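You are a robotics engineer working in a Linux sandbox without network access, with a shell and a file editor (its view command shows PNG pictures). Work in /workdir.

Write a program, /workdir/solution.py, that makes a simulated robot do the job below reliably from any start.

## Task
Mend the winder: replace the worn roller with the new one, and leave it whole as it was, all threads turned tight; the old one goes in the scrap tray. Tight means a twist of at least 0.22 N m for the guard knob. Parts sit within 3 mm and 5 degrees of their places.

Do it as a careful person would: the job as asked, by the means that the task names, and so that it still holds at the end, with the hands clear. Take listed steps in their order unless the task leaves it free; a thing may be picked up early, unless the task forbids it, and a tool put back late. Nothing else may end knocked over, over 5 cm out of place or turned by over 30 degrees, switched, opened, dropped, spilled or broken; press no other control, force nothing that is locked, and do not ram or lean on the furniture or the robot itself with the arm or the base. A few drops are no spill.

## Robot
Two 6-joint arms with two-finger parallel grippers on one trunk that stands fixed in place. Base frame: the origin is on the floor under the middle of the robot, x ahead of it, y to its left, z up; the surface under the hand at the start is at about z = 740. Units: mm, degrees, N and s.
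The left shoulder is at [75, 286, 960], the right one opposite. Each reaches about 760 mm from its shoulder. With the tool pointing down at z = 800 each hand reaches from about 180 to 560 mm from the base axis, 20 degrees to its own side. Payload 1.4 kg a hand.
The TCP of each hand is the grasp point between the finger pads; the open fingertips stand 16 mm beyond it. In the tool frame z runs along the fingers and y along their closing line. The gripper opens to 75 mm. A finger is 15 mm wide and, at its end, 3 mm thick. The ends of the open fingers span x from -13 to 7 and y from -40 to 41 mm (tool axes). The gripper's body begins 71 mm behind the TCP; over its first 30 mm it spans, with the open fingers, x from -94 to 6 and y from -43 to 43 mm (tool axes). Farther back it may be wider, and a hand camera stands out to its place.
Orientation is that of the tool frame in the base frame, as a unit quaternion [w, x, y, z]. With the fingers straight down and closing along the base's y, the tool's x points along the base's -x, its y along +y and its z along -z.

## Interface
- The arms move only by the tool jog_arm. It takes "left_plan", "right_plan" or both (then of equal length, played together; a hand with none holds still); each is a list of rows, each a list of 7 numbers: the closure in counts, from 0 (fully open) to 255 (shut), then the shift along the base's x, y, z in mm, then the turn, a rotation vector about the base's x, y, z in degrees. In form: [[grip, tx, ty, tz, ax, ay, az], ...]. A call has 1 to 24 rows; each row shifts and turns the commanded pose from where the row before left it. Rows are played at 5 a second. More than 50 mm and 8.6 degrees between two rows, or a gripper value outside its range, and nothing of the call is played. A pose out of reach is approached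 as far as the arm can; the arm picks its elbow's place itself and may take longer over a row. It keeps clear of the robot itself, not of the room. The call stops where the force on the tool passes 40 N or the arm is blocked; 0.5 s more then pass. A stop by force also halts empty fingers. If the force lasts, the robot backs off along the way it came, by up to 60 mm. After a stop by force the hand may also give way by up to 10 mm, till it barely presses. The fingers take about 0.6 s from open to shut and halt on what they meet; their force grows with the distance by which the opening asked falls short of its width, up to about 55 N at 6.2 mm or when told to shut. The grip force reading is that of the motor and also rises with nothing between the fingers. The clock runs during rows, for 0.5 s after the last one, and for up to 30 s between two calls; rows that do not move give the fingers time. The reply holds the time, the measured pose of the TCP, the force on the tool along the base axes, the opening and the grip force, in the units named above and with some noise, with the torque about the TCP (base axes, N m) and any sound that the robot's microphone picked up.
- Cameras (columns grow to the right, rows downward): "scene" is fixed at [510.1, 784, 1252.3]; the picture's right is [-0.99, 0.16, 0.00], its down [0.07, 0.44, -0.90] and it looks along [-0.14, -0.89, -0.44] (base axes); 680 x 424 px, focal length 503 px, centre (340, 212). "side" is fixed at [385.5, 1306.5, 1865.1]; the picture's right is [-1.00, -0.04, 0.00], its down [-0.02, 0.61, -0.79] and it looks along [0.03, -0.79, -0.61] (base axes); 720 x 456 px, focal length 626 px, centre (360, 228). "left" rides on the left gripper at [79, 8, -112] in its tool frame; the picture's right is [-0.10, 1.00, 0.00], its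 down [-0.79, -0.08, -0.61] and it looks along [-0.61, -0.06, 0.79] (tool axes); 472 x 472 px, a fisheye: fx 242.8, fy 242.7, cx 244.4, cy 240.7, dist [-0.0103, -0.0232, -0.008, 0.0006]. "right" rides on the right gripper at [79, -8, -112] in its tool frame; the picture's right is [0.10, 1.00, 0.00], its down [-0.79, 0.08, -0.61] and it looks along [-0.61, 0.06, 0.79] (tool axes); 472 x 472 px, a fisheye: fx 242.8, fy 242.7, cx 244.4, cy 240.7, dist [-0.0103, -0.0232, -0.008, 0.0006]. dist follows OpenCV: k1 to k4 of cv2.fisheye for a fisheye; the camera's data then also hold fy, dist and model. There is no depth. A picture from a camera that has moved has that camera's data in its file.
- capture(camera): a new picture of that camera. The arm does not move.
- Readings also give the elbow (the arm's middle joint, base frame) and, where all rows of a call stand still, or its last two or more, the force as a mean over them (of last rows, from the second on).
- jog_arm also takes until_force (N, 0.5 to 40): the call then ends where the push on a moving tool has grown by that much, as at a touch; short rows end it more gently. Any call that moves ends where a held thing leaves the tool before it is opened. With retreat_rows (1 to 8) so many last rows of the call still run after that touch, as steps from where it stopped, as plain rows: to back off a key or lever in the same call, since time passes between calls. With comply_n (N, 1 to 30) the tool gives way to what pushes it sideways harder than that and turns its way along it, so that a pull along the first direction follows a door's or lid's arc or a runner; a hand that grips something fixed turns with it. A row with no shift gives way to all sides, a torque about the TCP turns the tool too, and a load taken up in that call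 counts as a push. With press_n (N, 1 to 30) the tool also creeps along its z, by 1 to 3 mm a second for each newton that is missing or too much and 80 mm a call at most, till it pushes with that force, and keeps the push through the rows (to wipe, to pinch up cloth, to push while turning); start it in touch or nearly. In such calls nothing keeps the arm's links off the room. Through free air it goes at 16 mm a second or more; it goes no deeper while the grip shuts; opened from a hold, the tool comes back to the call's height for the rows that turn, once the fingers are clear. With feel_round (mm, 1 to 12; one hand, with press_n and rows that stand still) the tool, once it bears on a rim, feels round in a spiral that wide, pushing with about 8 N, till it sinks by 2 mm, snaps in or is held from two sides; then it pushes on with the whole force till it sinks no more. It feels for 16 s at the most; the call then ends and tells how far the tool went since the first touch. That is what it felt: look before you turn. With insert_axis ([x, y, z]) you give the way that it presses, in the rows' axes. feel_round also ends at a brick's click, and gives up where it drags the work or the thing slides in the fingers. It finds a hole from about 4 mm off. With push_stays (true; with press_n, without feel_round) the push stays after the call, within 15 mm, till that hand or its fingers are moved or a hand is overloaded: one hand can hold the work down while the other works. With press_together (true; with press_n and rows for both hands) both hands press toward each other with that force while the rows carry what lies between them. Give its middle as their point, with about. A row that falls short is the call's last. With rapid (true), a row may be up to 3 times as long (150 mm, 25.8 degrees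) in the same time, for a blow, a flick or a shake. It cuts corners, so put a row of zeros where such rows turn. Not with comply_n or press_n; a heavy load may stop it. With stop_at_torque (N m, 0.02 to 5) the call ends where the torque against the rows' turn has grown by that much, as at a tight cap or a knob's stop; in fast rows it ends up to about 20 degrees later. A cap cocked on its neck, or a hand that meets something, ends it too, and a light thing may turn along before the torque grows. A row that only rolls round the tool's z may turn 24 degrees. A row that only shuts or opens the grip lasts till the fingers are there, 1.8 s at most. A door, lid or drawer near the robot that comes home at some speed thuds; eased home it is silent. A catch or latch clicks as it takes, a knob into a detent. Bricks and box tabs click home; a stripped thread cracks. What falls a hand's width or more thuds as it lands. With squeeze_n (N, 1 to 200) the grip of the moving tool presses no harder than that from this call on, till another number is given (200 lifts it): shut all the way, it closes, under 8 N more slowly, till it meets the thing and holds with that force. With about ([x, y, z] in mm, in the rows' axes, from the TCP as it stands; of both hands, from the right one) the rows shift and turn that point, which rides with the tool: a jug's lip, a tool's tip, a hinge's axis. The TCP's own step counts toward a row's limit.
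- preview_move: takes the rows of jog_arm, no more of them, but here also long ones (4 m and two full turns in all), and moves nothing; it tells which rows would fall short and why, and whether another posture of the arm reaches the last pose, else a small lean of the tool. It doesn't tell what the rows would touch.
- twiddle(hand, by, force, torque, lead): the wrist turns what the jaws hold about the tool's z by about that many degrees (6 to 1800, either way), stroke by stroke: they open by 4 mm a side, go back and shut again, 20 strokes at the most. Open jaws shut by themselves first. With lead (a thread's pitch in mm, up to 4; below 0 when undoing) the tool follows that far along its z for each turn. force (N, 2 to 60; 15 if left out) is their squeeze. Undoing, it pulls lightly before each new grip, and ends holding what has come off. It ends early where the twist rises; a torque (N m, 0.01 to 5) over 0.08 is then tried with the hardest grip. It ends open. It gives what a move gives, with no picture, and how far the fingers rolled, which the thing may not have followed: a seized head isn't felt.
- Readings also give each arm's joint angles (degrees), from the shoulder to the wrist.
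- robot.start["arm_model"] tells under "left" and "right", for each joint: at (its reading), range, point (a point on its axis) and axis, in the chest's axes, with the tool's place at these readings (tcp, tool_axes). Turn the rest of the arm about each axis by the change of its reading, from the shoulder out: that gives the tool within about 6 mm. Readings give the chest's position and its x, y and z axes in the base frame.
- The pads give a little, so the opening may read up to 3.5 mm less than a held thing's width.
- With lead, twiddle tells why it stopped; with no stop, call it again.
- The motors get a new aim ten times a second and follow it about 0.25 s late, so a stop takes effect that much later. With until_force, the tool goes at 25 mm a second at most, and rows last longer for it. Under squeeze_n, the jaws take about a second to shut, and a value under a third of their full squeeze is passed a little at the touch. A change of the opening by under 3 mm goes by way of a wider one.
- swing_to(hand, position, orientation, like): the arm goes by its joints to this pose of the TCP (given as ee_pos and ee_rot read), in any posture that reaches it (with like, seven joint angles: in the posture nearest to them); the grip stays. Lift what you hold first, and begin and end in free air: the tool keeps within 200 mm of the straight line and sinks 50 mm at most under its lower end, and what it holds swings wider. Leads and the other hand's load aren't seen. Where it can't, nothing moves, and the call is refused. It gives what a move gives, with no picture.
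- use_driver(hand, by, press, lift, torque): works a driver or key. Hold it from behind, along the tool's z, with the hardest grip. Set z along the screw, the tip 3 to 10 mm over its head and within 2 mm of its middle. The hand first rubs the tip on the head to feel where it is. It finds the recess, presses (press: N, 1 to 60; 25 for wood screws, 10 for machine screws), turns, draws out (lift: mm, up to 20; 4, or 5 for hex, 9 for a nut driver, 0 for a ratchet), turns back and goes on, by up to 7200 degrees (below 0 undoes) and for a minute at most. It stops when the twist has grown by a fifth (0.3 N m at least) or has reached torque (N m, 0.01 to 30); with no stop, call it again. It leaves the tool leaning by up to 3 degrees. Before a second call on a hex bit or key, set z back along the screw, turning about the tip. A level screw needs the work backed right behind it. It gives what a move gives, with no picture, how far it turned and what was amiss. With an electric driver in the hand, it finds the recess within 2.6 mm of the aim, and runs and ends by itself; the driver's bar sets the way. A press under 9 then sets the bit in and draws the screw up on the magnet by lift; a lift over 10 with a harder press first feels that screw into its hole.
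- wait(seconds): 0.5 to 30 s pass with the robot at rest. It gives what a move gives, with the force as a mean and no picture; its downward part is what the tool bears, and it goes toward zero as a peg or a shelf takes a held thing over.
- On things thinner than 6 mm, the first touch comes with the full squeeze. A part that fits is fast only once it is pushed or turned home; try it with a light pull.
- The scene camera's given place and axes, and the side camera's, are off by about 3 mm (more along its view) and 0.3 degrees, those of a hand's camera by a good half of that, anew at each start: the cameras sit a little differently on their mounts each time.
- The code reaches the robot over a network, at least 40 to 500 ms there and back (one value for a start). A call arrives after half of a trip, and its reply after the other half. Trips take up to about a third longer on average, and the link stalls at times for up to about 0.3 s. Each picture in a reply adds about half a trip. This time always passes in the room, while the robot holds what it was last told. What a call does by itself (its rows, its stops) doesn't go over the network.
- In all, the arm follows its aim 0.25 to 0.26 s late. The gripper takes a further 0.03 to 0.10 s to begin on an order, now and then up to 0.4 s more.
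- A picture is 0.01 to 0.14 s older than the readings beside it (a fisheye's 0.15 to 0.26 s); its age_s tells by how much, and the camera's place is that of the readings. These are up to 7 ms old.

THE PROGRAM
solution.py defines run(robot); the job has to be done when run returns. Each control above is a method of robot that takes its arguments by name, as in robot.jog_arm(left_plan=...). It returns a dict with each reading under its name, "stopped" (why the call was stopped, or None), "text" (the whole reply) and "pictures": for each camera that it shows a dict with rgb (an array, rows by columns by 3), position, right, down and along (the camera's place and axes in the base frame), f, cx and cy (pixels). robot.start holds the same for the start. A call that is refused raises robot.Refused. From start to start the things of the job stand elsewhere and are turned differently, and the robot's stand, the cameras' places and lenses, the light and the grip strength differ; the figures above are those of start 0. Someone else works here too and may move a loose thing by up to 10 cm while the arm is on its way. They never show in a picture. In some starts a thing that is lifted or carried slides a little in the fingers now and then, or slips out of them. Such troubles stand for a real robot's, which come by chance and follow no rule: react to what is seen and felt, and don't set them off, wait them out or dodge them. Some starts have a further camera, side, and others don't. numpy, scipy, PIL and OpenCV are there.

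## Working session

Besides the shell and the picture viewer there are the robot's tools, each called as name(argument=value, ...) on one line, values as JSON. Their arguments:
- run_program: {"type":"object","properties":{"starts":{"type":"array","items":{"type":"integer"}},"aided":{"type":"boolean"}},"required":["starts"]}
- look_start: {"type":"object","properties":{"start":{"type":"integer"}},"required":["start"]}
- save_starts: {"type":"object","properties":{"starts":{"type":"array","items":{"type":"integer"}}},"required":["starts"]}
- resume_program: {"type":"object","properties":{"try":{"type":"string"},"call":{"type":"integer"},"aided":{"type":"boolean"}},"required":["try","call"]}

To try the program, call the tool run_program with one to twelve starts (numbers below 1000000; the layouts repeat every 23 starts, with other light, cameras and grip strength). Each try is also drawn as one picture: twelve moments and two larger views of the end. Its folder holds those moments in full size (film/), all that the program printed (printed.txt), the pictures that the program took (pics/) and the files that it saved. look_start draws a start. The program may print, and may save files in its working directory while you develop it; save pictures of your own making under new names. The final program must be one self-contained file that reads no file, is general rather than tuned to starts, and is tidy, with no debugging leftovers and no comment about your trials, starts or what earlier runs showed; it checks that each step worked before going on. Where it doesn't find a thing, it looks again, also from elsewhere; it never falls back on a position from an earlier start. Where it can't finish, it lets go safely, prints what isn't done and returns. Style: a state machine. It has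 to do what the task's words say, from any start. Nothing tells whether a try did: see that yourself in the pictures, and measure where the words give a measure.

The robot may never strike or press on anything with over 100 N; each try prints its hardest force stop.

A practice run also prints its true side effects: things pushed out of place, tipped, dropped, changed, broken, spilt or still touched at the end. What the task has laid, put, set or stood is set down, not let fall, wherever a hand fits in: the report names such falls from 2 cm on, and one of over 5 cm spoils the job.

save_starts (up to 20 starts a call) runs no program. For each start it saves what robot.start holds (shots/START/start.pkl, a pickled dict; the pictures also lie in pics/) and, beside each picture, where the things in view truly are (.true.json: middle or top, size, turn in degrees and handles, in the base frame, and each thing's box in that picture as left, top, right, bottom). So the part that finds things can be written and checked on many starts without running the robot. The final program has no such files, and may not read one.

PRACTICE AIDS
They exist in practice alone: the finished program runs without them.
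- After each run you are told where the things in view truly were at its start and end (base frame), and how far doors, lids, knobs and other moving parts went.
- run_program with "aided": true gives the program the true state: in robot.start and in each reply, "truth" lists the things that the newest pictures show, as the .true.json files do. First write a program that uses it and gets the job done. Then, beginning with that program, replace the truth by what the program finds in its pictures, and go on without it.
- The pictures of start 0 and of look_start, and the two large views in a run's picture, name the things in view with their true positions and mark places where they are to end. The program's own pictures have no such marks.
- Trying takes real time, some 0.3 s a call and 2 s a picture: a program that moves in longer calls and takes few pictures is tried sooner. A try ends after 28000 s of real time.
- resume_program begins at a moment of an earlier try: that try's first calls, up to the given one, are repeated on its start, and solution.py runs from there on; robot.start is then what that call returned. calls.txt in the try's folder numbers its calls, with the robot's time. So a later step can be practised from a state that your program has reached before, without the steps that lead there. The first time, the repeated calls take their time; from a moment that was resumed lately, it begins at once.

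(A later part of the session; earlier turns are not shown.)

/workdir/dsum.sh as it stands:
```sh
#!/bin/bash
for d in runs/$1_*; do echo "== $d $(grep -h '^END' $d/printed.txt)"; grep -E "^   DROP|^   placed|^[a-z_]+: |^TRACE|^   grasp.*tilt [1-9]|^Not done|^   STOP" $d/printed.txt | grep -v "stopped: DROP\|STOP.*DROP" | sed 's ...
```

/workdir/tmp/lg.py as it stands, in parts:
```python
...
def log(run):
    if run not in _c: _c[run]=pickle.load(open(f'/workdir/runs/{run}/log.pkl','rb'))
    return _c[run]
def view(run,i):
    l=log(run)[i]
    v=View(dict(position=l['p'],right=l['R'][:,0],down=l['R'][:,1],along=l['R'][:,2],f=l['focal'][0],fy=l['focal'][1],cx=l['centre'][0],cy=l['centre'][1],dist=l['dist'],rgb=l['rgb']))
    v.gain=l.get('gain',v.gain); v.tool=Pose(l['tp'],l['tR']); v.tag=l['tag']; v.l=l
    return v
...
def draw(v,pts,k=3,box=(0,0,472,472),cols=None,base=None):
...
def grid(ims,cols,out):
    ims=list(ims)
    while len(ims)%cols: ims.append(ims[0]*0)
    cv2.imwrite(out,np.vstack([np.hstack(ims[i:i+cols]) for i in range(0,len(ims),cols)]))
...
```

run_program(starts=[0,3,2,11,6,8,21,4,10,12], aided=true)

```text
start 0: the program ran to its end; ended at 1140 s after 544 calls; force stops 0; side effects: feed collar on the floor; picture: runs/035_start0/film.png
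truly, at the start (base frame, mm): roller middle [389.0, -334.0, 752.0], turned -133.0 degrees; idler wheel middle [458.0, -50.0, 795.0], turned -90.0 degrees; roller guard middle [435.0, -72.0, 833.0], turned -90.0 degrees; guard knob middle [435.0, -105.0, 838.0], turned -90.0 degrees; worn roller middle [413.0, -50.0, 795.0], turned -90.0 degrees; scrap tray top [435.0, 240.0, 744.0], turned 0.0 degrees; scrap tray middle [435.0, 240.0, 754.0], turned 0.0 degrees
truly, at the end (base frame, mm): roller middle [413.0, -50.0, 795.0], turned -162.0 degrees; idler wheel middle [458.0, -50.0, 795.0], turned -90.0 degrees; spacer collar middle [458.0, -50.0, 814.0], turned -90.0 degrees; roller guard middle [399.0, -466.0, 752.0], turned -90.0 degrees; guard knob middle [308.0, -204.0, 753.0], turned 162.0 degrees; worn roller middle [435.0, 239.0, 756.0], turned 122.0 degrees; scrap tray top [435.0, 240.0, 744.0], turned 0.0 degrees; scrap tray middle [435.0, 240.0, 754.0], turned 0.0 degrees; leaflet middle [726.0, 11.0, 873.0], turned -110.0 degrees
--------------------------------------------------------------------------------------------------------------------------------------------------------------------------------------------------------------------------------------------------------------------------------------------------------------------------------------------------------------------------------------------------------------------------------------------------------------------------------------------------------------------------------------------------------------------------------------------------------------------------------------------------------------------------------------------------------------------------------------------------------------------------------------------------------------------------------------------------------------------------------------------------------------------------------------------------------------------------------------------------------------------------------------------------------------------------------------------------------------------------------------------------------------------------------------------------------------------------------------------------------------------------------------------------------------------------------------------------------------------------------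-------------------------------------------------------------------------------------------------------------------------------------------------------------------------------------------------------------------------------------------------------------------------------------------------------------------------------------------------------------------------------------------------------------------------------------------------------------------------------------------------------------------------------------------------------------------------------------------------------------------------------------------------------------------------------------------------------------------------------------------------------------------------------------------------------------------------------------------------------------------------------------------------------------------------------------------------------------------------------------------------------------------------------------------------------------------------------------------------------------------------------------------------------------------------------------------------------------------

start 3: the program ran to its end; ended at 427 s after 177 calls; force stops 0; side effects: none; picture: runs/035_start3/film.png
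truly, at the start (base frame, mm): roller middle [480.0, -476.0, 752.0], turned 67.0 degrees; idler wheel middle [458.0, -150.0, 795.0], turned -90.0 degrees; spacer collar middle [413.0, -150.0, 814.0], turned -90.0 degrees; spacer collar middle [458.0, -150.0, 814.0], turned -90.0 degrees; roller guard middle [435.0, -172.0, 833.0], turned -90.0 degrees; guard knob middle [435.0, -205.0, 838.0], turned -90.0 degrees; worn roller middle [413.0, -150.0, 795.0], turned -90.0 degrees; scrap tray top [435.0, 140.0, 744.0], turned 0.0 degrees; scrap tray middle [435.0, 140.0, 754.0], turned 0.0 degrees; leaflet middle [692.0, -244.0, 873.0], turned -81.0 degrees
truly, at the end (base frame, mm): roller middle [480.0, -476.0, 752.0], turned 67.0 degrees; idler wheel middle [457.0, -150.0, 795.0], turned -90.0 degrees; spacer collar middle [413.0, -150.0, 814.0], turned -90.0 degrees; spacer collar middle [458.0, -150.0, 814.0], turned -90.0 degrees; roller guard middle [430.0, -263.0, 811.0], turned -94.0 degrees; guard knob middle [312.0, -199.0, 753.0], turned -123.0 degrees; worn roller middle [412.0, -150.0, 795.0], turned -90.0 degrees; scrap tray top [435.0, 140.0, 744.0], turned 0.0 degrees; leaflet middle [692.0, -244.0, 873.0], turned -81.0 degrees; scrap tray middle [435.0, 140.0, 754.0], turned 0.0 degrees
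------------------------------------------------------------------------------------------------------------------------------------------------------------------------------------------------------------------------------------------------------------------------------------------------------------------------------------------------------------------------------------------------------------------------------------------------------------------------------------------------------------------------------------------------------------------------------------------------------------------------------------------------------------------------------------------------------------------------------------------------------------------------------------------------------------------------------------------------------------------------------------------------------------------------------------------------------------------------------------------------------------------------------------------------------------------------------------------------------------------------------------------------------------------------------------------------------------------------------------------------------------------------------------------------------------------------------------------------------------------------------------------------------------------------------------------------------------------------------------------------------------------------------------------------------------------------------------------------------------------------------------------------------------------------------------------------------------------------------------------------------------------------------------------------------------------------------------------------------------------------------------------------------------------------------------------------------------------------------------------------------------------------------------------------------------------------------------------------------------------------------------------------------------------------------------------------------------------------------------------------------------------------------------------------------------------------------------------------------------------------------------------------------------------------------------------------------------------------------------------------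---------------------------------------------------------------------------------------------------

start 2: the program ran to its end; ended at 1051 s after 491 calls; force stops 0; side effects: guard knob is still touched; picture: runs/035_start2/film.png
truly, at the start (base frame, mm): roller middle [378.0, -388.0, 752.0], turned 96.0 degrees; idler wheel middle [458.0, -100.0, 795.0], turned -90.0 degrees; roller guard middle [435.0, -122.0, 833.0], turned -90.0 degrees; guard knob middle [435.0, -155.0, 838.0], turned -90.0 degrees; worn roller middle [413.0, -100.0, 795.0], turned -90.0 degrees; scrap tray top [435.0, 190.0, 744.0], turned 0.0 degrees; scrap tray middle [435.0, 190.0, 754.0], turned 0.0 degrees
truly, at the end (base frame, mm): roller middle [413.0, -100.0, 795.0], turned 105.0 degrees; idler wheel middle [457.0, -100.0, 795.0], turned -90.0 degrees; spacer collar middle [412.0, -100.0, 814.0], turned 35.0 degrees; spacer collar middle [457.0, -100.0, 814.0], turned -90.0 degrees; roller guard middle [436.0, -121.0, 833.0], turned -90.0 degrees; guard knob middle [435.0, -155.0, 845.0], turned 173.0 degrees; worn roller middle [437.0, 191.0, 756.0], turned -11.0 degrees; scrap tray top [435.0, 190.0, 744.0], turned 0.0 degrees; leaflet middle [698.0, 13.0, 873.0], turned -75.0 degrees; scrap tray middle [435.0, 190.0, 754.0], turned 0.0 degrees
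------------------------------------------------------------------------------------------------------------------------------------------------------------------------------------------------------------------------------------------------------------------------------------------------------------------------------------------------------------------------------------------------------------------------------------------------------------------------------------------------------------------------------------------------------------------------------------------------------------------------------------------------------------------------------------------------------------------------------------------------------------------------------------------------------------------------------------------------------------------------------------------------------------------------------------------------------------------------------------------------------------------------------------------------------------------------------------------------------------------------------------------------------------------------------------------------------------------------------------------------------------------------------------------------------------------------------------------------------------------------------------------------------------------------------------------------------------------------------------------------------------------------------------------------------------------------------------------------------------------------------------------------------------------------------------------------------------------------------------------------------------------------------------------------------------------------------------------------------------------------------------------------------------------------------------------------------------------------------------------------------------------------------------------------------------------------------------------------------------------------------------------------------------------------------------------------------------------------------------------------------------------------------------------------------------------------------------------------------------------------------------------------------------------------------------------------------------------------------------------------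---------------------------------------------------------------------------------------------------

start 11: the program ran to its end; ended at 709 s after 268 calls; force stops 0; side effects: none; picture: runs/035_start11/film.png
truly, at the start (base frame, mm): roller middle [572.0, -385.0, 752.0], turned -8.0 degrees; idler wheel middle [508.0, -50.0, 795.0], turned -90.0 degrees; roller guard middle [485.0, -72.0, 833.0], turned -90.0 degrees; guard knob middle [485.0, -105.0, 838.0], turned -90.0 degrees; worn roller middle [463.0, -50.0, 795.0], turned -90.0 degrees; scrap tray top [485.0, 240.0, 744.0], turned 0.0 degrees; scrap tray middle [485.0, 240.0, 754.0], turned 0.0 degrees
truly, at the end (base frame, mm): roller middle [572.0, -385.0, 752.0], turned -8.0 degrees; idler wheel middle [508.0, -50.0, 795.0], turned -90.0 degrees; spacer collar middle [463.0, -50.0, 814.0], turned -90.0 degrees; roller guard middle [485.0, -72.0, 833.0], turned -90.0 degrees; guard knob middle [28.0, -179.0, 58.0], turned 65.0 degrees; worn roller middle [463.0, -50.0, 795.0], turned -90.0 degrees; scrap tray top [485.0, 240.0, 744.0], turned 0.0 degrees; leaflet middle [767.0, -16.0, 873.0], turned -109.0 degrees; scrap tray middle [485.0, 240.0, 754.0], turned 0.0 degrees
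------------------------------------------------------------------------------------------------------------------------------------------------------------------------------------------------------------------------------------------------------------------------------------------------------------------------------------------------------------------------------------------------------------------------------------------------------------------------------------------------------------------------------------------------------------------------------------------------------------------------------------------------------------------------------------------------------------------------------------------------------------------------------------------------------------------------------------------------------------------------------------------------------------------------------------------------------------------------------------------------------------------------------------------------------------------------------------------------------------------------------------------------------------------------------------------------------------------------------------------------------------------------------------------------------------------------------------------------------------------------------------------------------------------------------------------------------------------------------------------------------------------------------------------------------------------------------------------------------------------------------------------------------------------------------------------------------------------------------------------------------------------------------------------------------------------------------------------------------------------------------------------------------------------------------------------------------------------------------------------------------------------------------------------------------------------------------------------------------------------------------------------------------------------------------------------------------------------------------------------------------------------------------------------------------------------------------------------------------------------------------------------------------------------------------------------------------------------------------------------------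---------------------------------------------------------------------------------------------------

start 6: the program ran to its end; ended at 797 s after 421 calls; force stops 0; side effects: guard knob is still touched; picture: runs/035_start6/film.png
truly, at the start (base frame, mm): roller middle [354.0, -427.0, 752.0], turned -75.0 degrees; idler wheel middle [508.0, -150.0, 795.0], turned -90.0 degrees; spacer collar middle [463.0, -150.0, 814.0], turned -90.0 degrees; spacer collar middle [508.0, -150.0, 814.0], turned -90.0 degrees; roller guard middle [485.0, -172.0, 833.0], turned -90.0 degrees; guard knob middle [485.0, -205.0, 838.0], turned -90.0 degrees; worn roller middle [463.0, -150.0, 795.0], turned -90.0 degrees; scrap tray top [485.0, 140.0, 744.0], turned 0.0 degrees; scrap tray middle [485.0, 140.0, 754.0], turned 0.0 degrees
truly, at the end (base frame, mm): roller middle [462.0, -150.0, 795.0], turned -76.0 degrees; idler wheel middle [507.0, -150.0, 795.0], turned -90.0 degrees; spacer collar middle [463.0, -150.0, 814.0], turned -33.0 degrees; spacer collar middle [508.0, -150.0, 814.0], turned -90.0 degrees; roller guard middle [485.0, -171.0, 833.0], turned -90.0 degrees; guard knob middle [485.0, -205.0, 845.0], turned -90.0 degrees; worn roller middle [482.0, 144.0, 756.0], turned -34.0 degrees; scrap tray top [485.0, 140.0, 744.0], turned 0.0 degrees; leaflet middle [768.0, -212.0, 873.0], turned -93.0 degrees; scrap tray middle [485.0, 140.0, 754.0], turned 0.0 degrees
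------------------------------------------------------------------------------------------------------------------------------------------------------------------------------------------------------------------------------------------------------------------------------------------------------------------------------------------------------------------------------------------------------------------------------------------------------------------------------------------------------------------------------------------------------------------------------------------------------------------------------------------------------------------------------------------------------------------------------------------------------------------------------------------------------------------------------------------------------------------------------------------------------------------------------------------------------------------------------------------------------------------------------------------------------------------------------------------------------------------------------------------------------------------------------------------------------------------------------------------------------------------------------------------------------------------------------------------------------------------------------------------------------------------------------------------------------------------------------------------------------------------------------------------------------------------------------------------------------------------------------------------------------------------------------------------------------------------------------------------------------------------------------------------------------------------------------------------------------------------------------------------------------------------------------------------------------------------------------------------------------------------------------------------------------------------------------------------------------------------------------------------------------------------------------------------------------------------------------------------------------------------------------------------------------------------------------------------------------------------------------------------------------------------------------------------------------------------------------------------------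---------------------------------------------------------------------------------------------------

start 8: the program ran to its end; ended at 921 s after 418 calls; force stops 0; side effects: none; picture: runs/035_start8/film.png
truly, at the start (base frame, mm): roller middle [266.0, 12.0, 752.0], turned -24.0 degrees; idler wheel middle [408.0, -50.0, 795.0], turned -90.0 degrees; spacer collar middle [363.0, -50.0, 814.0], turned -90.0 degrees; spacer collar middle [408.0, -50.0, 814.0], turned -90.0 degrees; roller guard middle [385.0, -72.0, 833.0], turned -90.0 degrees; guard knob middle [385.0, -105.0, 838.0], turned -90.0 degrees; worn roller middle [363.0, -50.0, 795.0], turned -90.0 degrees; scrap tray top [385.0, 240.0, 744.0], turned 0.0 degrees; scrap tray middle [385.0, 240.0, 754.0], turned 0.0 degrees
truly, at the end (base frame, mm): roller middle [363.0, -49.0, 795.0], turned -104.0 degrees; idler wheel middle [408.0, -50.0, 795.0], turned -90.0 degrees; spacer collar middle [362.0, -49.0, 814.0], turned -86.0 degrees; spacer collar middle [408.0, -50.0, 814.0], turned -90.0 degrees; roller guard middle [396.0, -265.0, 756.0], turned -91.0 degrees; guard knob middle [240.0, -157.0, 753.0], turned 38.0 degrees; worn roller middle [390.0, 241.0, 756.0], turned -37.0 degrees; scrap tray top [385.0, 240.0, 744.0], turned 0.0 degrees; scrap tray middle [385.0, 240.0, 754.0], turned 0.0 degrees
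------------------------------------------------------------------------------------------------------------------------------------------------------------------------------------------------------------------------------------------------------------------------------------------------------------------------------------------------------------------------------------------------------------------------------------------------------------------------------------------------------------------------------------------------------------------------------------------------------------------------------------------------------------------------------------------------------------------------------------------------------------------------------------------------------------------------------------------------------------------------------------------------------------------------------------------------------------------------------------------------------------------------------------------------------------------------------------------------------------------------------------------------------------------------------------------------------------------------------------------------------------------------------------------------------------------------------------------------------------------------------------------------------------------------------------------------------------------------------------------------------------------------------------------------------------------------------------------------------------------------------------------------------------------------------------------------------------------------------------------------------------------------------------------------------------------------------------------------------------------------------------------------------------------------------------------------------------------------------------------------------------------------------------------------------------------------------------------------------------------------------------------------------------------------------------------------------------------------------------------------------------------------------------------------------------------------------------------------------------------------------------------------------------------------------------------------------------------------------------------------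---------------------------------------------------------------------------------------------------

start 21: the program ran to its end; ended at 1341 s after 683 calls; force stops 0; side effects: none; picture: runs/035_start21/film.png
truly, at the start (base frame, mm): roller middle [249.0, -155.0, 752.0], turned 25.0 degrees; idler wheel middle [408.0, -150.0, 795.0], turned -90.0 degrees; roller guard middle [385.0, -172.0, 833.0], turned -90.0 degrees; guard knob middle [385.0, -205.0, 838.0], turned -90.0 degrees; worn roller middle [363.0, -150.0, 795.0], turned -90.0 degrees; scrap tray top [385.0, 140.0, 744.0], turned 0.0 degrees; scrap tray middle [385.0, 140.0, 754.0], turned 0.0 degrees
truly, at the end (base frame, mm): roller middle [363.0, -150.0, 795.0], turned 168.0 degrees; idler wheel middle [408.0, -150.0, 795.0], turned -90.0 degrees; spacer collar middle [362.0, -150.0, 814.0], turned 175.0 degrees; roller guard middle [386.0, -172.0, 833.0], turned -90.0 degrees; guard knob middle [35.0, -199.0, 59.0], turned -165.0 degrees; worn roller middle [382.0, 142.0, 756.0], turned 115.0 degrees; scrap tray top [385.0, 140.0, 744.0], turned 0.0 degrees; scrap tray middle [385.0, 140.0, 754.0], turned 0.0 degrees
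------------------------------------------------------------------------------------------------------------------------------------------------------------------------------------------------------------------------------------------------------------------------------------------------------------------------------------------------------------------------------------------------------------------------------------------------------------------------------------------------------------------------------------------------------------------------------------------------------------------------------------------------------------------------------------------------------------------------------------------------------------------------------------------------------------------------------------------------------------------------------------------------------------------------------------------------------------------------------------------------------------------------------------------------------------------------------------------------------------------------------------------------------------------------------------------------------------------------------------------------------------------------------------------------------------------------------------------------------------------------------------------------------------------------------------------------------------------------------------------------------------------------------------------------------------------------------------------------------------------------------------------------------------------------------------------------------------------------------------------------------------------------------------------------------------------------------------------------------------------------------------------------------------------------------------------------------------------------------------------------------------------------------------------------------------------------------------------------------------------------------------------------------------------------------------------------------------------------------------------------------------------------------------------------------------------------------------------------------------------------------------------------------------------------------------------------------------------------------------------------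---------------------------------------------------------------------------------------------------

start 4: the program ran to its end; ended at 923 s after 425 calls; force stops 0; side effects: guard knob is still touched; worn roller was dropped, not set down; picture: runs/035_start4/film.png
truly, at the start (base frame, mm): roller middle [583.0, -31.0, 752.0], turned 155.0 degrees; idler wheel middle [508.0, -100.0, 795.0], turned -90.0 degrees; spacer collar middle [463.0, -100.0, 814.0], turned -90.0 degrees; spacer collar middle [508.0, -100.0, 814.0], turned -90.0 degrees; roller guard middle [485.0, -122.0, 833.0], turned -90.0 degrees; guard knob middle [485.0, -155.0, 838.0], turned -90.0 degrees; worn roller middle [463.0, -100.0, 795.0], turned -90.0 degrees; scrap tray top [485.0, 190.0, 744.0], turned 0.0 degrees; scrap tray middle [485.0, 190.0, 754.0], turned 0.0 degrees
truly, at the end (base frame, mm): roller middle [463.0, -100.0, 795.0], turned 146.0 degrees; idler wheel middle [508.0, -100.0, 795.0], turned -90.0 degrees; spacer collar middle [463.0, -100.0, 814.0], turned -106.0 degrees; spacer collar middle [508.0, -100.0, 814.0], turned -90.0 degrees; roller guard middle [486.0, -121.0, 833.0], turned -90.0 degrees; guard knob middle [485.0, -155.0, 845.0], turned -158.0 degrees; worn roller middle [475.0, 174.0, 756.0], turned -89.0 degrees; scrap tray top [485.0, 190.0, 744.0], turned 0.0 degrees; scrap tray middle [485.0, 190.0, 754.0], turned 0.0 degrees; leaflet middle [802.0, -2.0, 873.0], turned -74.0 degrees
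------------------------------------------------------------------------------------------------------------------------------------------------------------------------------------------------------------------------------------------------------------------------------------------------------------------------------------------------------------------------------------------------------------------------------------------------------------------------------------------------------------------------------------------------------------------------------------------------------------------------------------------------------------------------------------------------------------------------------------------------------------------------------------------------------------------------------------------------------------------------------------------------------------------------------------------------------------------------------------------------------------------------------------------------------------------------------------------------------------------------------------------------------------------------------------------------------------------------------------------------------------------------------------------------------------------------------------------------------------------------------------------------------------------------------------------------------------------------------------------------------------------------------------------------------------------------------------------------------------------------------------------------------------------------------------------------------------------------------------------------------------------------------------------------------------------------------------------------------------------------------------------------------------------------------------------------------------------------------------------------------------------------------------------------------------------------------------------------------------------------------------------------------------------------------------------------------------------------------------------------------------------------------------------------------------------------------------------------------------------------------------------------------------------------------------------------------------------------------------------------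---------------------------------------------------------------------------------------------------

start 10: the program ran to its end; ended at 845 s after 403 calls; force stops 0; side effects: guard knob is still touched; worn roller was dropped, not set down; picture: runs/035_start10/film.png
truly, at the start (base frame, mm): roller middle [481.0, -257.0, 752.0], turned -101.0 degrees; idler wheel middle [457.0, 0.0, 795.0], turned -90.0 degrees; spacer collar middle [413.0, 0.0, 814.0], turned -90.0 degrees; roller guard middle [435.0, -22.0, 833.0], turned -90.0 degrees; guard knob middle [435.0, -55.0, 838.0], turned -90.0 degrees; worn roller middle [413.0, 0.0, 795.0], turned -90.0 degrees; scrap tray top [435.0, 290.0, 744.0], turned 0.0 degrees; scrap tray middle [435.0, 290.0, 754.0], turned 0.0 degrees; leaflet middle [672.0, -40.0, 873.0], turned -80.0 degrees
truly, at the end (base frame, mm): roller middle [412.0, 0.0, 795.0], turned -101.0 degrees; idler wheel middle [457.0, 0.0, 795.0], turned -90.0 degrees; spacer collar middle [412.0, 1.0, 814.0], turned -90.0 degrees; roller guard middle [436.0, -22.0, 833.0], turned -90.0 degrees; guard knob middle [435.0, -55.0, 845.0], turned -27.0 degrees; worn roller middle [434.0, 286.0, 756.0], turned -14.0 degrees; scrap tray top [435.0, 290.0, 744.0], turned 0.0 degrees; leaflet middle [672.0, -40.0, 873.0], turned -80.0 degrees; scrap tray middle [435.0, 290.0, 754.0], turned 0.0 degrees
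------------------------------------------------------------------------------------------------------------------------------------------------------------------------------------------------------------------------------------------------------------------------------------------------------------------------------------------------------------------------------------------------------------------------------------------------------------------------------------------------------------------------------------------------------------------------------------------------------------------------------------------------------------------------------------------------------------------------------------------------------------------------------------------------------------------------------------------------------------------------------------------------------------------------------------------------------------------------------------------------------------------------------------------------------------------------------------------------------------------------------------------------------------------------------------------------------------------------------------------------------------------------------------------------------------------------------------------------------------------------------------------------------------------------------------------------------------------------------------------------------------------------------------------------------------------------------------------------------------------------------------------------------------------------------------------------------------------------------------------------------------------------------------------------------------------------------------------------------------------------------------------------------------------------------------------------------------------------------------------------------------------------------------------------------------------------------------------------------------------------------------------------------------------------------------------------------------------------------------------------------------------------------------------------------------------------------------------------------------------------------------------------------------------------------------------------------------------------------------------------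---------------------------------------------------------------------------------------------------

start 12: the program ran to its end; ended at 1069 s after 517 calls; force stops 0; side effects: guard knob is still touched; picture: runs/035_start12/film.png
truly, at the start (base frame, mm): roller middle [579.0, -334.0, 752.0], turned 159.0 degrees; idler wheel middle [508.0, -50.0, 795.0], turned -90.0 degrees; roller guard middle [485.0, -72.0, 833.0], turned -90.0 degrees; guard knob middle [485.0, -105.0, 838.0], turned -90.0 degrees; worn roller middle [463.0, -50.0, 795.0], turned -90.0 degrees; scrap tray top [485.0, 240.0, 744.0], turned 0.0 degrees; scrap tray middle [485.0, 240.0, 754.0], turned 0.0 degrees
truly, at the end (base frame, mm): roller middle [462.0, -50.0, 795.0], turned -172.0 degrees; idler wheel middle [508.0, -50.0, 795.0], turned -90.0 degrees; spacer collar middle [463.0, -49.0, 814.0], turned -68.0 degrees; spacer collar middle [508.0, -50.0, 814.0], turned -90.0 degrees; roller guard middle [486.0, -72.0, 833.0], turned -90.0 degrees; guard knob middle [485.0, -105.0, 845.0], turned -66.0 degrees; worn roller middle [485.0, 240.0, 756.0], turned -89.0 degrees; scrap tray top [485.0, 240.0, 744.0], turned 0.0 degrees; leaflet middle [747.0, -25.0, 873.0], turned -86.0 degrees; scrap tray middle [485.0, 240.0, 754.0], turned 0.0 degrees
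------------------------------------------------------------------------------------------------------------------------------------------------------------------------------------------------------------------------------------------------------------------------------------------------------------------------------------------------------------------------------------------------------------------------------------------------------------------------------------------------------------------------------------------------------------------------------------------------------------------------------------------------------------------------------------------------------------------------------------------------------------------------------------------------------------------------------------------------------------------------------------------------------------------------------------------------------------------------------------------------------------------------------------------------------------------------------------------------------------------------------------------------------------------------------------------------------------------------------------------------------------------------------------------------------------------------------------------------------------------------------------------------------------------------------------------------------------------------------------------------------------------------------------------------------------------------------------------------------------------------------------------------------------------------------------------------------------------------------------------------------------------------------------------------------------------------------------------------------------------------------------------------------------------------------------------------------------------------------------------------------------------------------------------------------------------------------------------------------------------------------------------------------------------------------------------------------------------------------------------------------------------------------------------------------------------------------------------------------------------------------------------------------------------------------------------------------------------------------------------------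---------------------------------------------------------------------------------------------------
```

```bash
cd /workdir && cp old/final_032.py solution.py; for r in runs/035_start*; do echo "== $r $(grep END $r/printed.txt)"; grep -E "DROP .* call|^[a-z_]+: |^Not done|^letting" $r/printed.txt | grep -v "arm was stopped: DROP" | cut -c1-130 | uniq -c; done
```

```text
== runs/035_start0 END call 544 t 1140.3
      1    DROP guard knob call 90 at [ -6. -48. 133.]
      1    DROP collar call 143 at [-106.   51.   59.]
      1    DROP worn roller call 213 at [-21. 197. 126.]
      1    DROP new roller call 271 at [ -31. -293.   49.]
      6 fit_collar: the collar is nowhere to be seen
      1 Not done: fit collar, fit guard, fit knob, tighten knob, inspect
== runs/035_start10 END call 403 t 844.6
      1    DROP guard knob call 95 at [-131.  -68.   52.]
      1    DROP guard call 118 at [ -38. -176.  118.]
      1    DROP collar call 165 at [-129.   28.   89.]
      1    DROP worn roller call 188 at [-130.   87.   92.]
      1    DROP worn roller call 211 at [ -3. 293. 120.]
      1    DROP collar call 264 at [-129.   29.   99.]
      1    DROP guard call 311 at [-105. -274.   78.]
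      1    DROP guard knob call 368 at [-15. -68. 132.]
== runs/035_start11 END call 268 t 708.7
      1    DROP guard knob call 92 at [-130.  -56.   83.]
      5 take_off_knob: the guard knob is nowhere to be seen
      1 Not done: take off knob, take off guard, take off collar, take off worn roller, scrap worn roller, fit new roller, fit collar, fit
== runs/035_start12 END call 517 t 1068.9
      1    DROP guard call 110 at [ -60. -214.  118.]
      1    DROP collar call 162 at [-122.   31.   95.]
      1    DROP worn roller call 225 at [-128.  119.   61.]
      1    DROP new roller call 274 at [-37. -10. 120.]
      1    DROP collar call 341 at [-114.   36.   96.]
      1    DROP guard call 404 at [ -94. -276.   56.]
      1    DROP guard knob call 464 at [-136.  -96.   85.]
== runs/035_start2 END call 491 t 1050.8
      1    DROP guard knob call 88 at [-35. -77. 125.]
      1 take_off_collar: the collar has slipped out of the fingers
      1    DROP worn roller call 179 at [-22.   0. 129.]
      1 scrap_worn_roller: the left arm was stopped: stopped in row 8 (left hand): the held thing left the tool; the commanded pose is now
      1    DROP worn roller call 245 at [-124.  120.  127.]
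      1    DROP new roller call 293 at [  -8. -138.  123.]
      1 fit_collar: the collar is not between the fingers
      1    DROP collar call 388 at [-110.   49.   37.]
== runs/035_start21 END call 683 t 1340.9
      1    DROP guard call 109 at [-116. -259.   71.]
      1    DROP worn roller call 152 at [-89. 101. 103.]
      1    DROP worn roller call 203 at [-125.  144.   95.]
      1    DROP new roller call 262 at [-35.   1. 127.]
      1    DROP collar call 339 at [-36.   1. 129.]
      2 fit_collar: the collar is not between the fingers
      1    DROP guard call 446 at [-106. -261.   84.]
      1 fit_guard: the right arm was stopped: stopped in row 7 (right hand): the held thing left the tool; the commanded pose is now the m
      1    DROP guard knob call 527 at [-18. -54. 135.]
      5 fit_knob: the guard knob is nowhere to be seen
      1 Not done: fit knob, tighten knob, inspect
== runs/035_start3 END call 177 t 426.8
      1    DROP guard knob call 91 at [-120.  -45.   54.]
      1    DROP guard call 114 at [ -32. -194.  127.]
      5 take_off_guard: no hand can get at the guard
      1 Not done: take off guard, take off collar, take off worn roller, scrap worn roller, fit new roller, fit collar, fit guard, fit kno
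== runs/035_start4 END call 425 t 923.2
      1    DROP guard knob call 100 at [-158.  -65.   76.]
      1    DROP worn roller call 188 at [  5. 283. 128.]
      1 fit_new_roller: the new roller does not stay where it was seen
      1    DROP guard call 352 at [-140. -267.   58.]
== runs/035_start6 END call 421 t 797.2
      1    DROP guard knob call 88 at [-150.  -58.   83.]
      1    DROP guard call 134 at [-44. -21. 136.]
      1    DROP collar call 183 at [-153.   33.   78.]
      1 take_off_worn_roller: the worn roller does not go all the way down
      1    DROP collar call 289 at [-138.   31.   53.]
== runs/035_start8 END call 418 t 921.1
      1    DROP guard call 108 at [  5. -62. 129.]
      1    DROP worn roller call 179 at [-116.    5.  111.]
      1 scrap_worn_roller: the worn roller does not stay where it was seen
      1    DROP guard call 354 at [  18. -101.  133.]
      5 fit_guard: no hand can get at the guard
      1 Not done: fit guard, fit knob, tighten knob, inspect
```

```bash
cd /workdir && for r in 035_start3 035_start8; do grep -nE "placed|no hand" runs/$r/printed.txt | tail -6 | sed 's/np.float64//g;s/array//g' | cut -c1-200; grep "pic" runs/$r/printed.txt | tail -3; done; for r in 035_start4 035_start8; do grep -B16 "does not stay" runs/$r/printed.txt | sed 's/np.float64//g;s/array//g' | cut -c1-170; done; cd tmp; cat ../src/[a-x]_*.py > lib.py; cat > k33.py <<'E'
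from lg import *
ims=[]
for run in ('035_start3','035_start8'):
    for i in (-3,-2,-1):
        v=view(run,i); ims.append(draw(v,[],k=1.3))
        print([x for x in log(run)[i]['truth'] if x['name']=='roller guard'])
grid(ims,3,'/workdir/tmp/k33.png')
E
python k33.py
```

```text
67:   placed [((0.5), ([  2., -94.,  42.]), 0), ((0.9), ([  -4., -115.,   63.]), 19)]
69:take_off_guard: no hand can get at the guard
73:   placed [((0.58), ([   1., -104.,   42.]), 0), ((0.9), ([  -4., -115.,   63.]), 18)]
75:take_off_guard: no hand can get at the guard
79:   placed [((0.57), ([   2., -104.,   42.]), 0), ((0.9), ([  -4., -115.,   63.]), 19)]
81:take_off_guard: no hand can get at the guard
  pic 33 call 168 r n 107 d 2.2 at [  -2.2 -114.2  153.2] 80
  pic 34 call 170 r n 236 d 2.2 at [  -3.4 -117.1  156.7] 10
  pic 35 call 172 r n 138 d 1.4 at [  -4.  -113.6  156.3] -60
197:   placed [((0.94), ([  12., -214.,    2.]), 0), ((0.91), ([  11., -215.,    6.]), 2)]
199:fit_guard: no hand can get at the guard
203:   placed [((0.93), ([  12., -214.,    2.]), 0), ((0.89), ([  11., -215.,    7.]), 2)]
205:fit_guard: no hand can get at the guard
209:   placed [((0.94), ([  11., -215.,    6.]), 0), ((0.89), ([  11., -215.,    7.]), 2)]
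211:fit_guard: no hand can get at the guard
  pic 106 call 408 r n 70 d 0.5 at [  13.  -213.7  125. ] 80
  pic 107 call 410 r n 179 d 0.8 at [  13.9 -214.1  126.2] 10
  pic 108 call 412 r n 84 d 1.5 at [  11.5 -214.1  124.1] -60
  pic 34 call 186 l n 80 d 0.8 at [-124.1   98.4   46.7] -1
   hold worn roller [0.78 0.78 0.78 0.31] [ 0.33  0.04 -0.79  0.2   1.04  0.  ]
   DROP worn roller call 188 at [  5. 283. 128.]
   STOP 188 DROP worn roller
scrap_worn_roller: the left arm was stopped: DROP worn roller
  pic 35 call 195 l n 39 d 2.0 at [  3.  294.9 131.4] -80
  pic 36 call 197 l n 127 d 2.6 at [  7.1 292.1 132.3] -10
  pic 37 call 199 l n 54 d 1.9 at [  2.5 296.5 129.1] 60
   placed [((0.9), ([ -9., 275.,  16.]), 0), ((0.86), ([ -9., 274.,  15.]), 1)]
STATE scrap_worn_roller call 199 t 449.3
STATE fit_new_roller call 199 t 449.3
  pic 38 call 204 r n 8 d 1.8 at [90.6 70.8 76.2] 10
  pic 39 call 210 l n 0 d 1.4 at [105.9  79.1  67.6] -70
  pic 40 call 216 r n 0 d 0.1 at [96.8 72.  82.2] 10
  pic 41 call 222 l n 0 d 0.0 at [111.8  80.6  67.2] -70
  pic 42 call 228 r n 0 d 0.0 at [98.6 68.7 80.1] 10
fit_new_roller: the new roller does not stay where it was seen
  pic 38 call 186 r n 171 d 0.6 at [-117.2    8.7  129.5] 80
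  pic 39 call 188 r n 225 d 0.7 at [-115.8    9.5  129. ] 10
  pic 40 call 190 r n 141 d 2.4 at [-115.8    8.5  130.4] -60
   placed [((0.86), ([-99.,   7.,  12.]), 0), ((0.82), ([-100.,    7.,   13.]), 2)]
STATE take_off_worn_roller call 190 t 458.1
STATE scrap_worn_roller call 190 t 458.1
  pic 41 call 197 l n 42 d 12.4 at [-116.1   20.1   60.4] -71
  pic 42 call 199 l n 185 d 6.8 at [-92.2  10.4 169.4] 0
  pic 43 call 202 l n 57 d 2.4 at [-105.3   15.6   65.9] -70
  pic 44 call 204 l n 187 d 1.4 at [-97.8   8.5 173.4] 0
  pic 45 call 207 l n 44 d 0.9 at [-101.9   15.    66.4] -70
  pic 46 call 209 l n 182 d 1.7 at [-99.2   9.3 172.4] 0
  pic 47 call 212 l n 39 d 1.4 at [-100.1   13.6   66.3] -70
  pic 48 call 214 l n 180 d 1.8 at [-98.7   8.  172.8] 0
  pic 49 call 217 l n 42 d 1.2 at [-100.5   13.7   66.2] -70
  pic 50 call 219 l n 191 d 2.3 at [-99.6   8.  173. ] 0
scrap_worn_roller: the worn roller does not stay where it was seen
[{'name': 'roller guard', 'centre': [430.0, -263.0, 811.0], 'size': [100.0, 76.0, 24.0], 'yaw': -94.0, 'tilt': 18, 'foot_top_z': [780.0, 842.0]}]
[{'name': 'roller guard', 'centre': [430.0, -263.0, 811.0], 'size': [100.0, 76.0, 24.0], 'yaw': -94.0, 'tilt': 18, 'foot_top_z': [780.0, 842.0]}]
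[{'name': 'roller guard', 'centre': [430.0, -263.0, 811.0], 'size': [100.0, 76.0, 24.0], 'yaw': -94.0, 'tilt': 18, 'foot_top_z': [780.0, 842.0]}]
[{'name': 'roller guard', 'centre': [396.0, -265.0, 756.0], 'size': [100.0, 76.0, 24.0], 'yaw': -91.0, 'tilt': 0, 'foot_top_z': [744.0, 768.0]}]
[{'name': 'roller guard', 'centre': [396.0, -265.0, 756.0], 'size': [100.0, 76.0, 24.0], 'yaw': -91.0, 'tilt': 0, 'foot_top_z': [744.0, 768.0]}]
[{'name': 'roller guard', 'centre': [396.0, -265.0, 756.0], 'size': [100.0, 76.0, 24.0], 'yaw': -91.0, 'tilt': 0, 'foot_top_z': [744.0, 768.0]}]
```

View /workdir/tmp/k33.png

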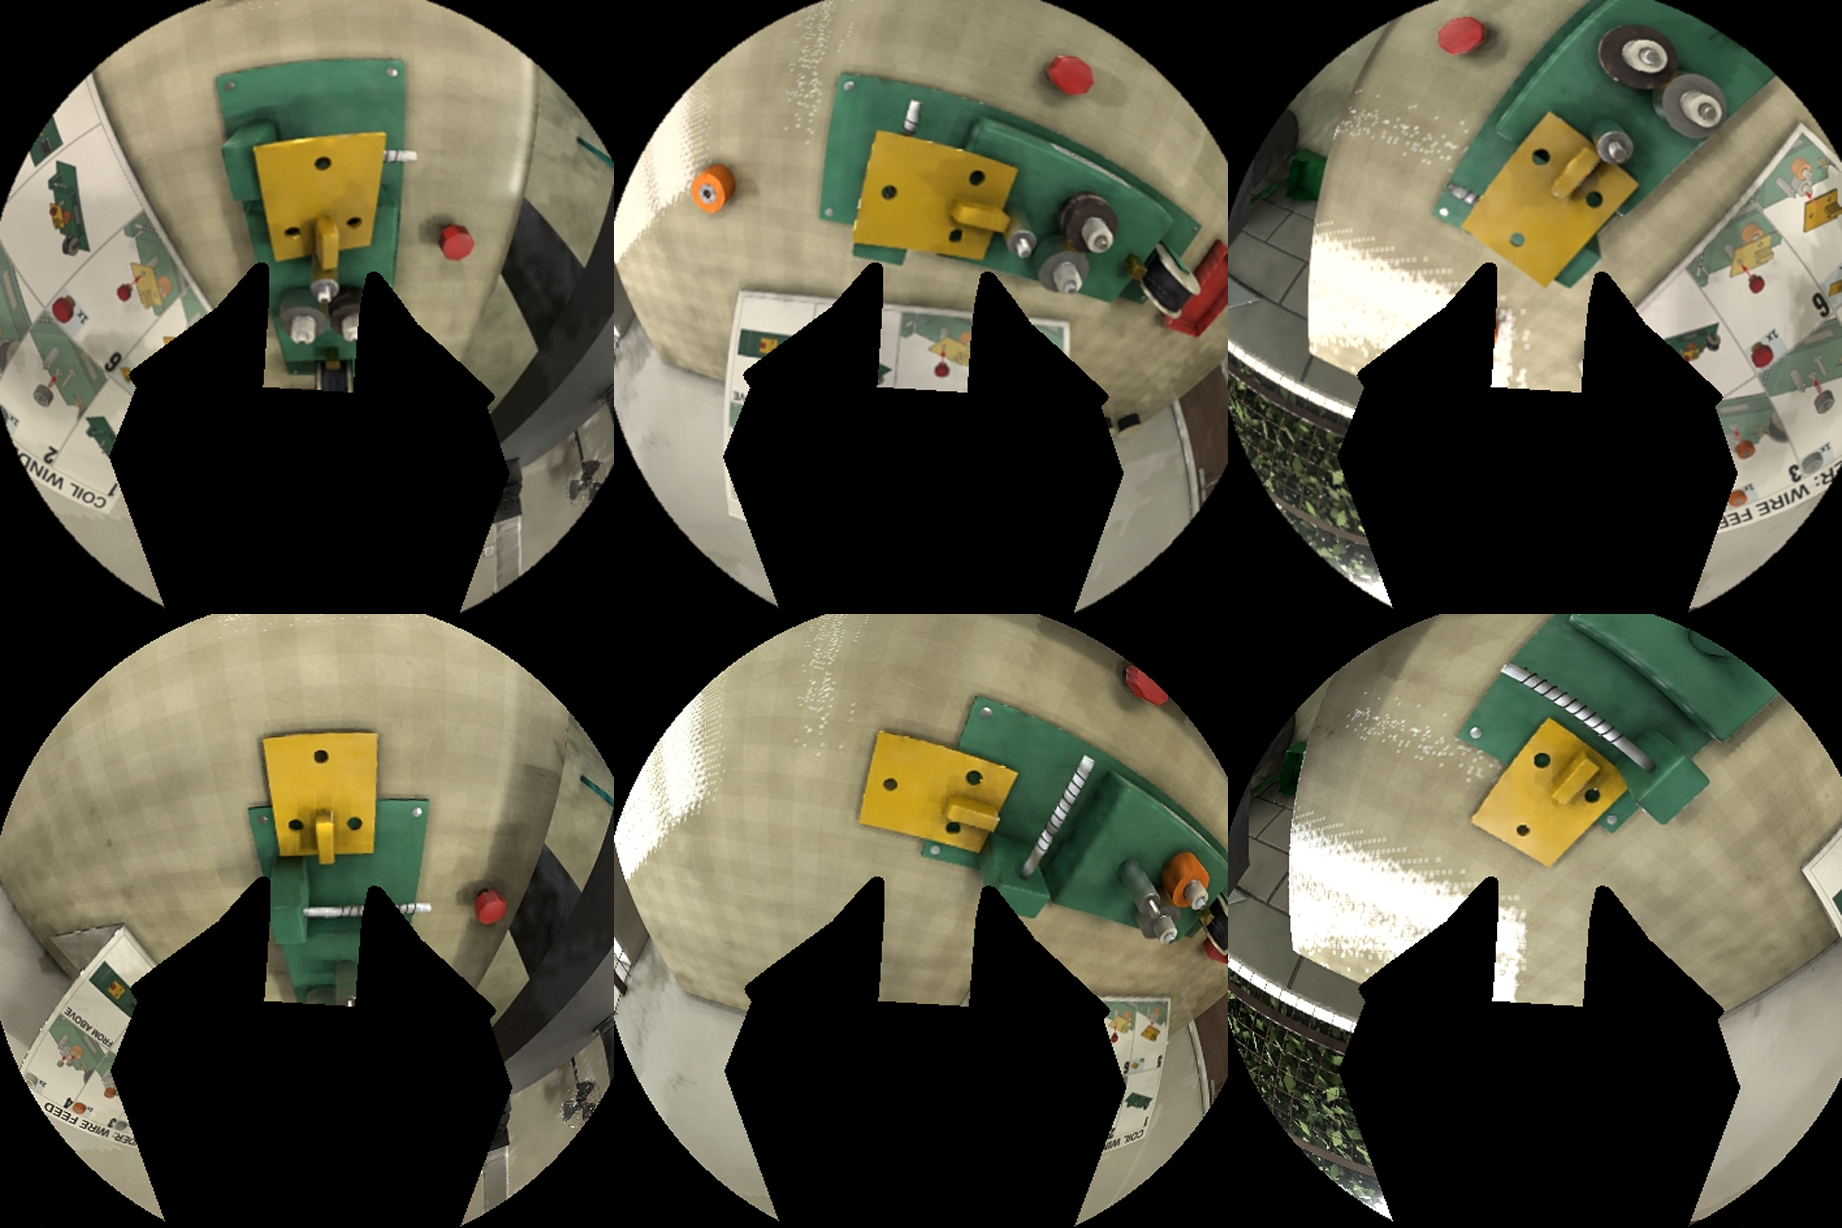

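```bash
cd /workdir/tmp; grep -A22 "does not stay" ../runs/035_start4/printed.txt | sed 's/np.float64//g;s/array//g' | cut -c1-150;  grep -A14 "does not stay" ../runs/035_start8/printed.txt | sed 's/np.float64//g;s/array//g' | cut -c1-150; cat > k33.py <<'E'
from lg import *
ims=[]
for run,idx in (('035_start4',(38,39,40)),('035_start8',(43,44,45))):
    for i in idx:
        v=view(run,i); ims.append(draw(v,[],k=1.3))
grid(ims,3,'/workdir/tmp/k33.png')
E
python k33.py
```

```text
fit_new_roller: the new roller does not stay where it was seen
  pic 43 call 233 r n 74 d 5.9 at [105.   72.1 125.5] 75
  pic 44 call 235 r n 30 d 2.1 at [106.6  75.5 125.8] 13
  pic 45 call 237 r n 41 d 2.3 at [107.   74.2 127.1] -59
   placed [((0.94), ([97., 69., 12.]), 0), ((0.89), ([96., 68., 13.]), 2)]
STATE fit_new_roller call 237 t 566.6
  pic 46 call 240 r n 0 d 2.4 at [94.  68.6 77.5] 10
  pic 47 call 247 l n 32 d 3.7 at [104.6  75.   71.6] 0
  pic 48 call 254 r n 49 d 3.5 at [88.2 63.8 70.5] 10
  pic 49 call 256 r n 12 d 0.8 at [94.5 70.2 38.2] 10
  pic 50 call 260 r n 10 d 0.4 at [90.8 67.7 24.8] 10
   grasp new roller 0.0 [0. 0. 0. 0. 0. 0.] lean 35 tilt 0 gap 42.7
  pic 51 call 262 r n 38 d 4.5 at [88.2 66.2 51.7] 10
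   hold new roller [0.77 0.77 0.37 0.33] [ 0.26 -0.71 -1.1   0.42  0.9  -0.  ]
  pic 52 call 265 r n 184 d 5.0 at [-32.5   1.  131.2] 0
   hold new roller [0.72 0.71 0.36 0.32] [ 0.8  -0.32 -0.71  1.03  3.09 -0.  ]
  pic 53 call 267 r n 170 d 0.7 at [-33.3  -0.9 114.5] 0
   over 87.0 [-21.96   0.25  91.45] [ 0.27  0.17 -0.49  0.26 -0.35 -0.11]
   in [-22.63  -0.34  89.12] [-4.4, -1.4, 5.9]
  pic 54 call 273 r n 189 d 0.4 at [-30.6  -1.  125.3] 0
   hold new roller [0.78 0.73 0.36 0.32] [ 0.91 -0.35 -0.7   0.76  3.94 -0.  ]
  pic 55 call 275 r n 176 d 0.5 at [-34.3  -2.6 114.6] 0
   over 87.0 [-22.13   0.23  91.72] [ 0.33  0.21 -0.8   0.14 -0.6   0.09]
scrap_worn_roller: the worn roller does not stay where it was seen
  pic 51 call 223 l n 156 d 2.4 at [-95.5   5.8 130. ] -80
  pic 52 call 225 l n 161 d 1.5 at [-100.7    6.5  129.4] -10
  pic 53 call 227 l n 183 d 0.9 at [-98.9   9.3 128.7] 48
   placed [((0.85), ([-99.,   7.,  12.]), 0), ((0.82), ([-99.,   7.,  12.]), 2)]
STATE scrap_worn_roller call 227 t 545.9
  pic 54 call 232 l n 45 d 2.1 at [-104.7   15.5   63.5] -70
  pic 55 call 234 l n 190 d 1.5 at [-100.1    7.3  173. ] 0
  pic 56 call 237 l n 119 d 3.6 at [-95.8   5.3  75.2] 10
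  pic 57 call 239 l n 107 d 1.2 at [-99.3   3.6  38.7] 10
   between worn roller 0.99 0.78
  pic 58 call 242 l n 102 d 0.6 at [-101.7    6.5   31. ] 10
   grasp worn roller 0.82 [ 0.29 -0.48 -0.    0.    0.   -0.  ] lean 0 tilt 0 gap 43.1
  pic 59 call 244 l n 105 d 0.4 at [-102.6    8.1   56.4] 10
   hold worn roller [0.77 0.78 0.79 0.52] [ 0.74  0.04 -2.04 -0.24  1.05  0.  ]
```

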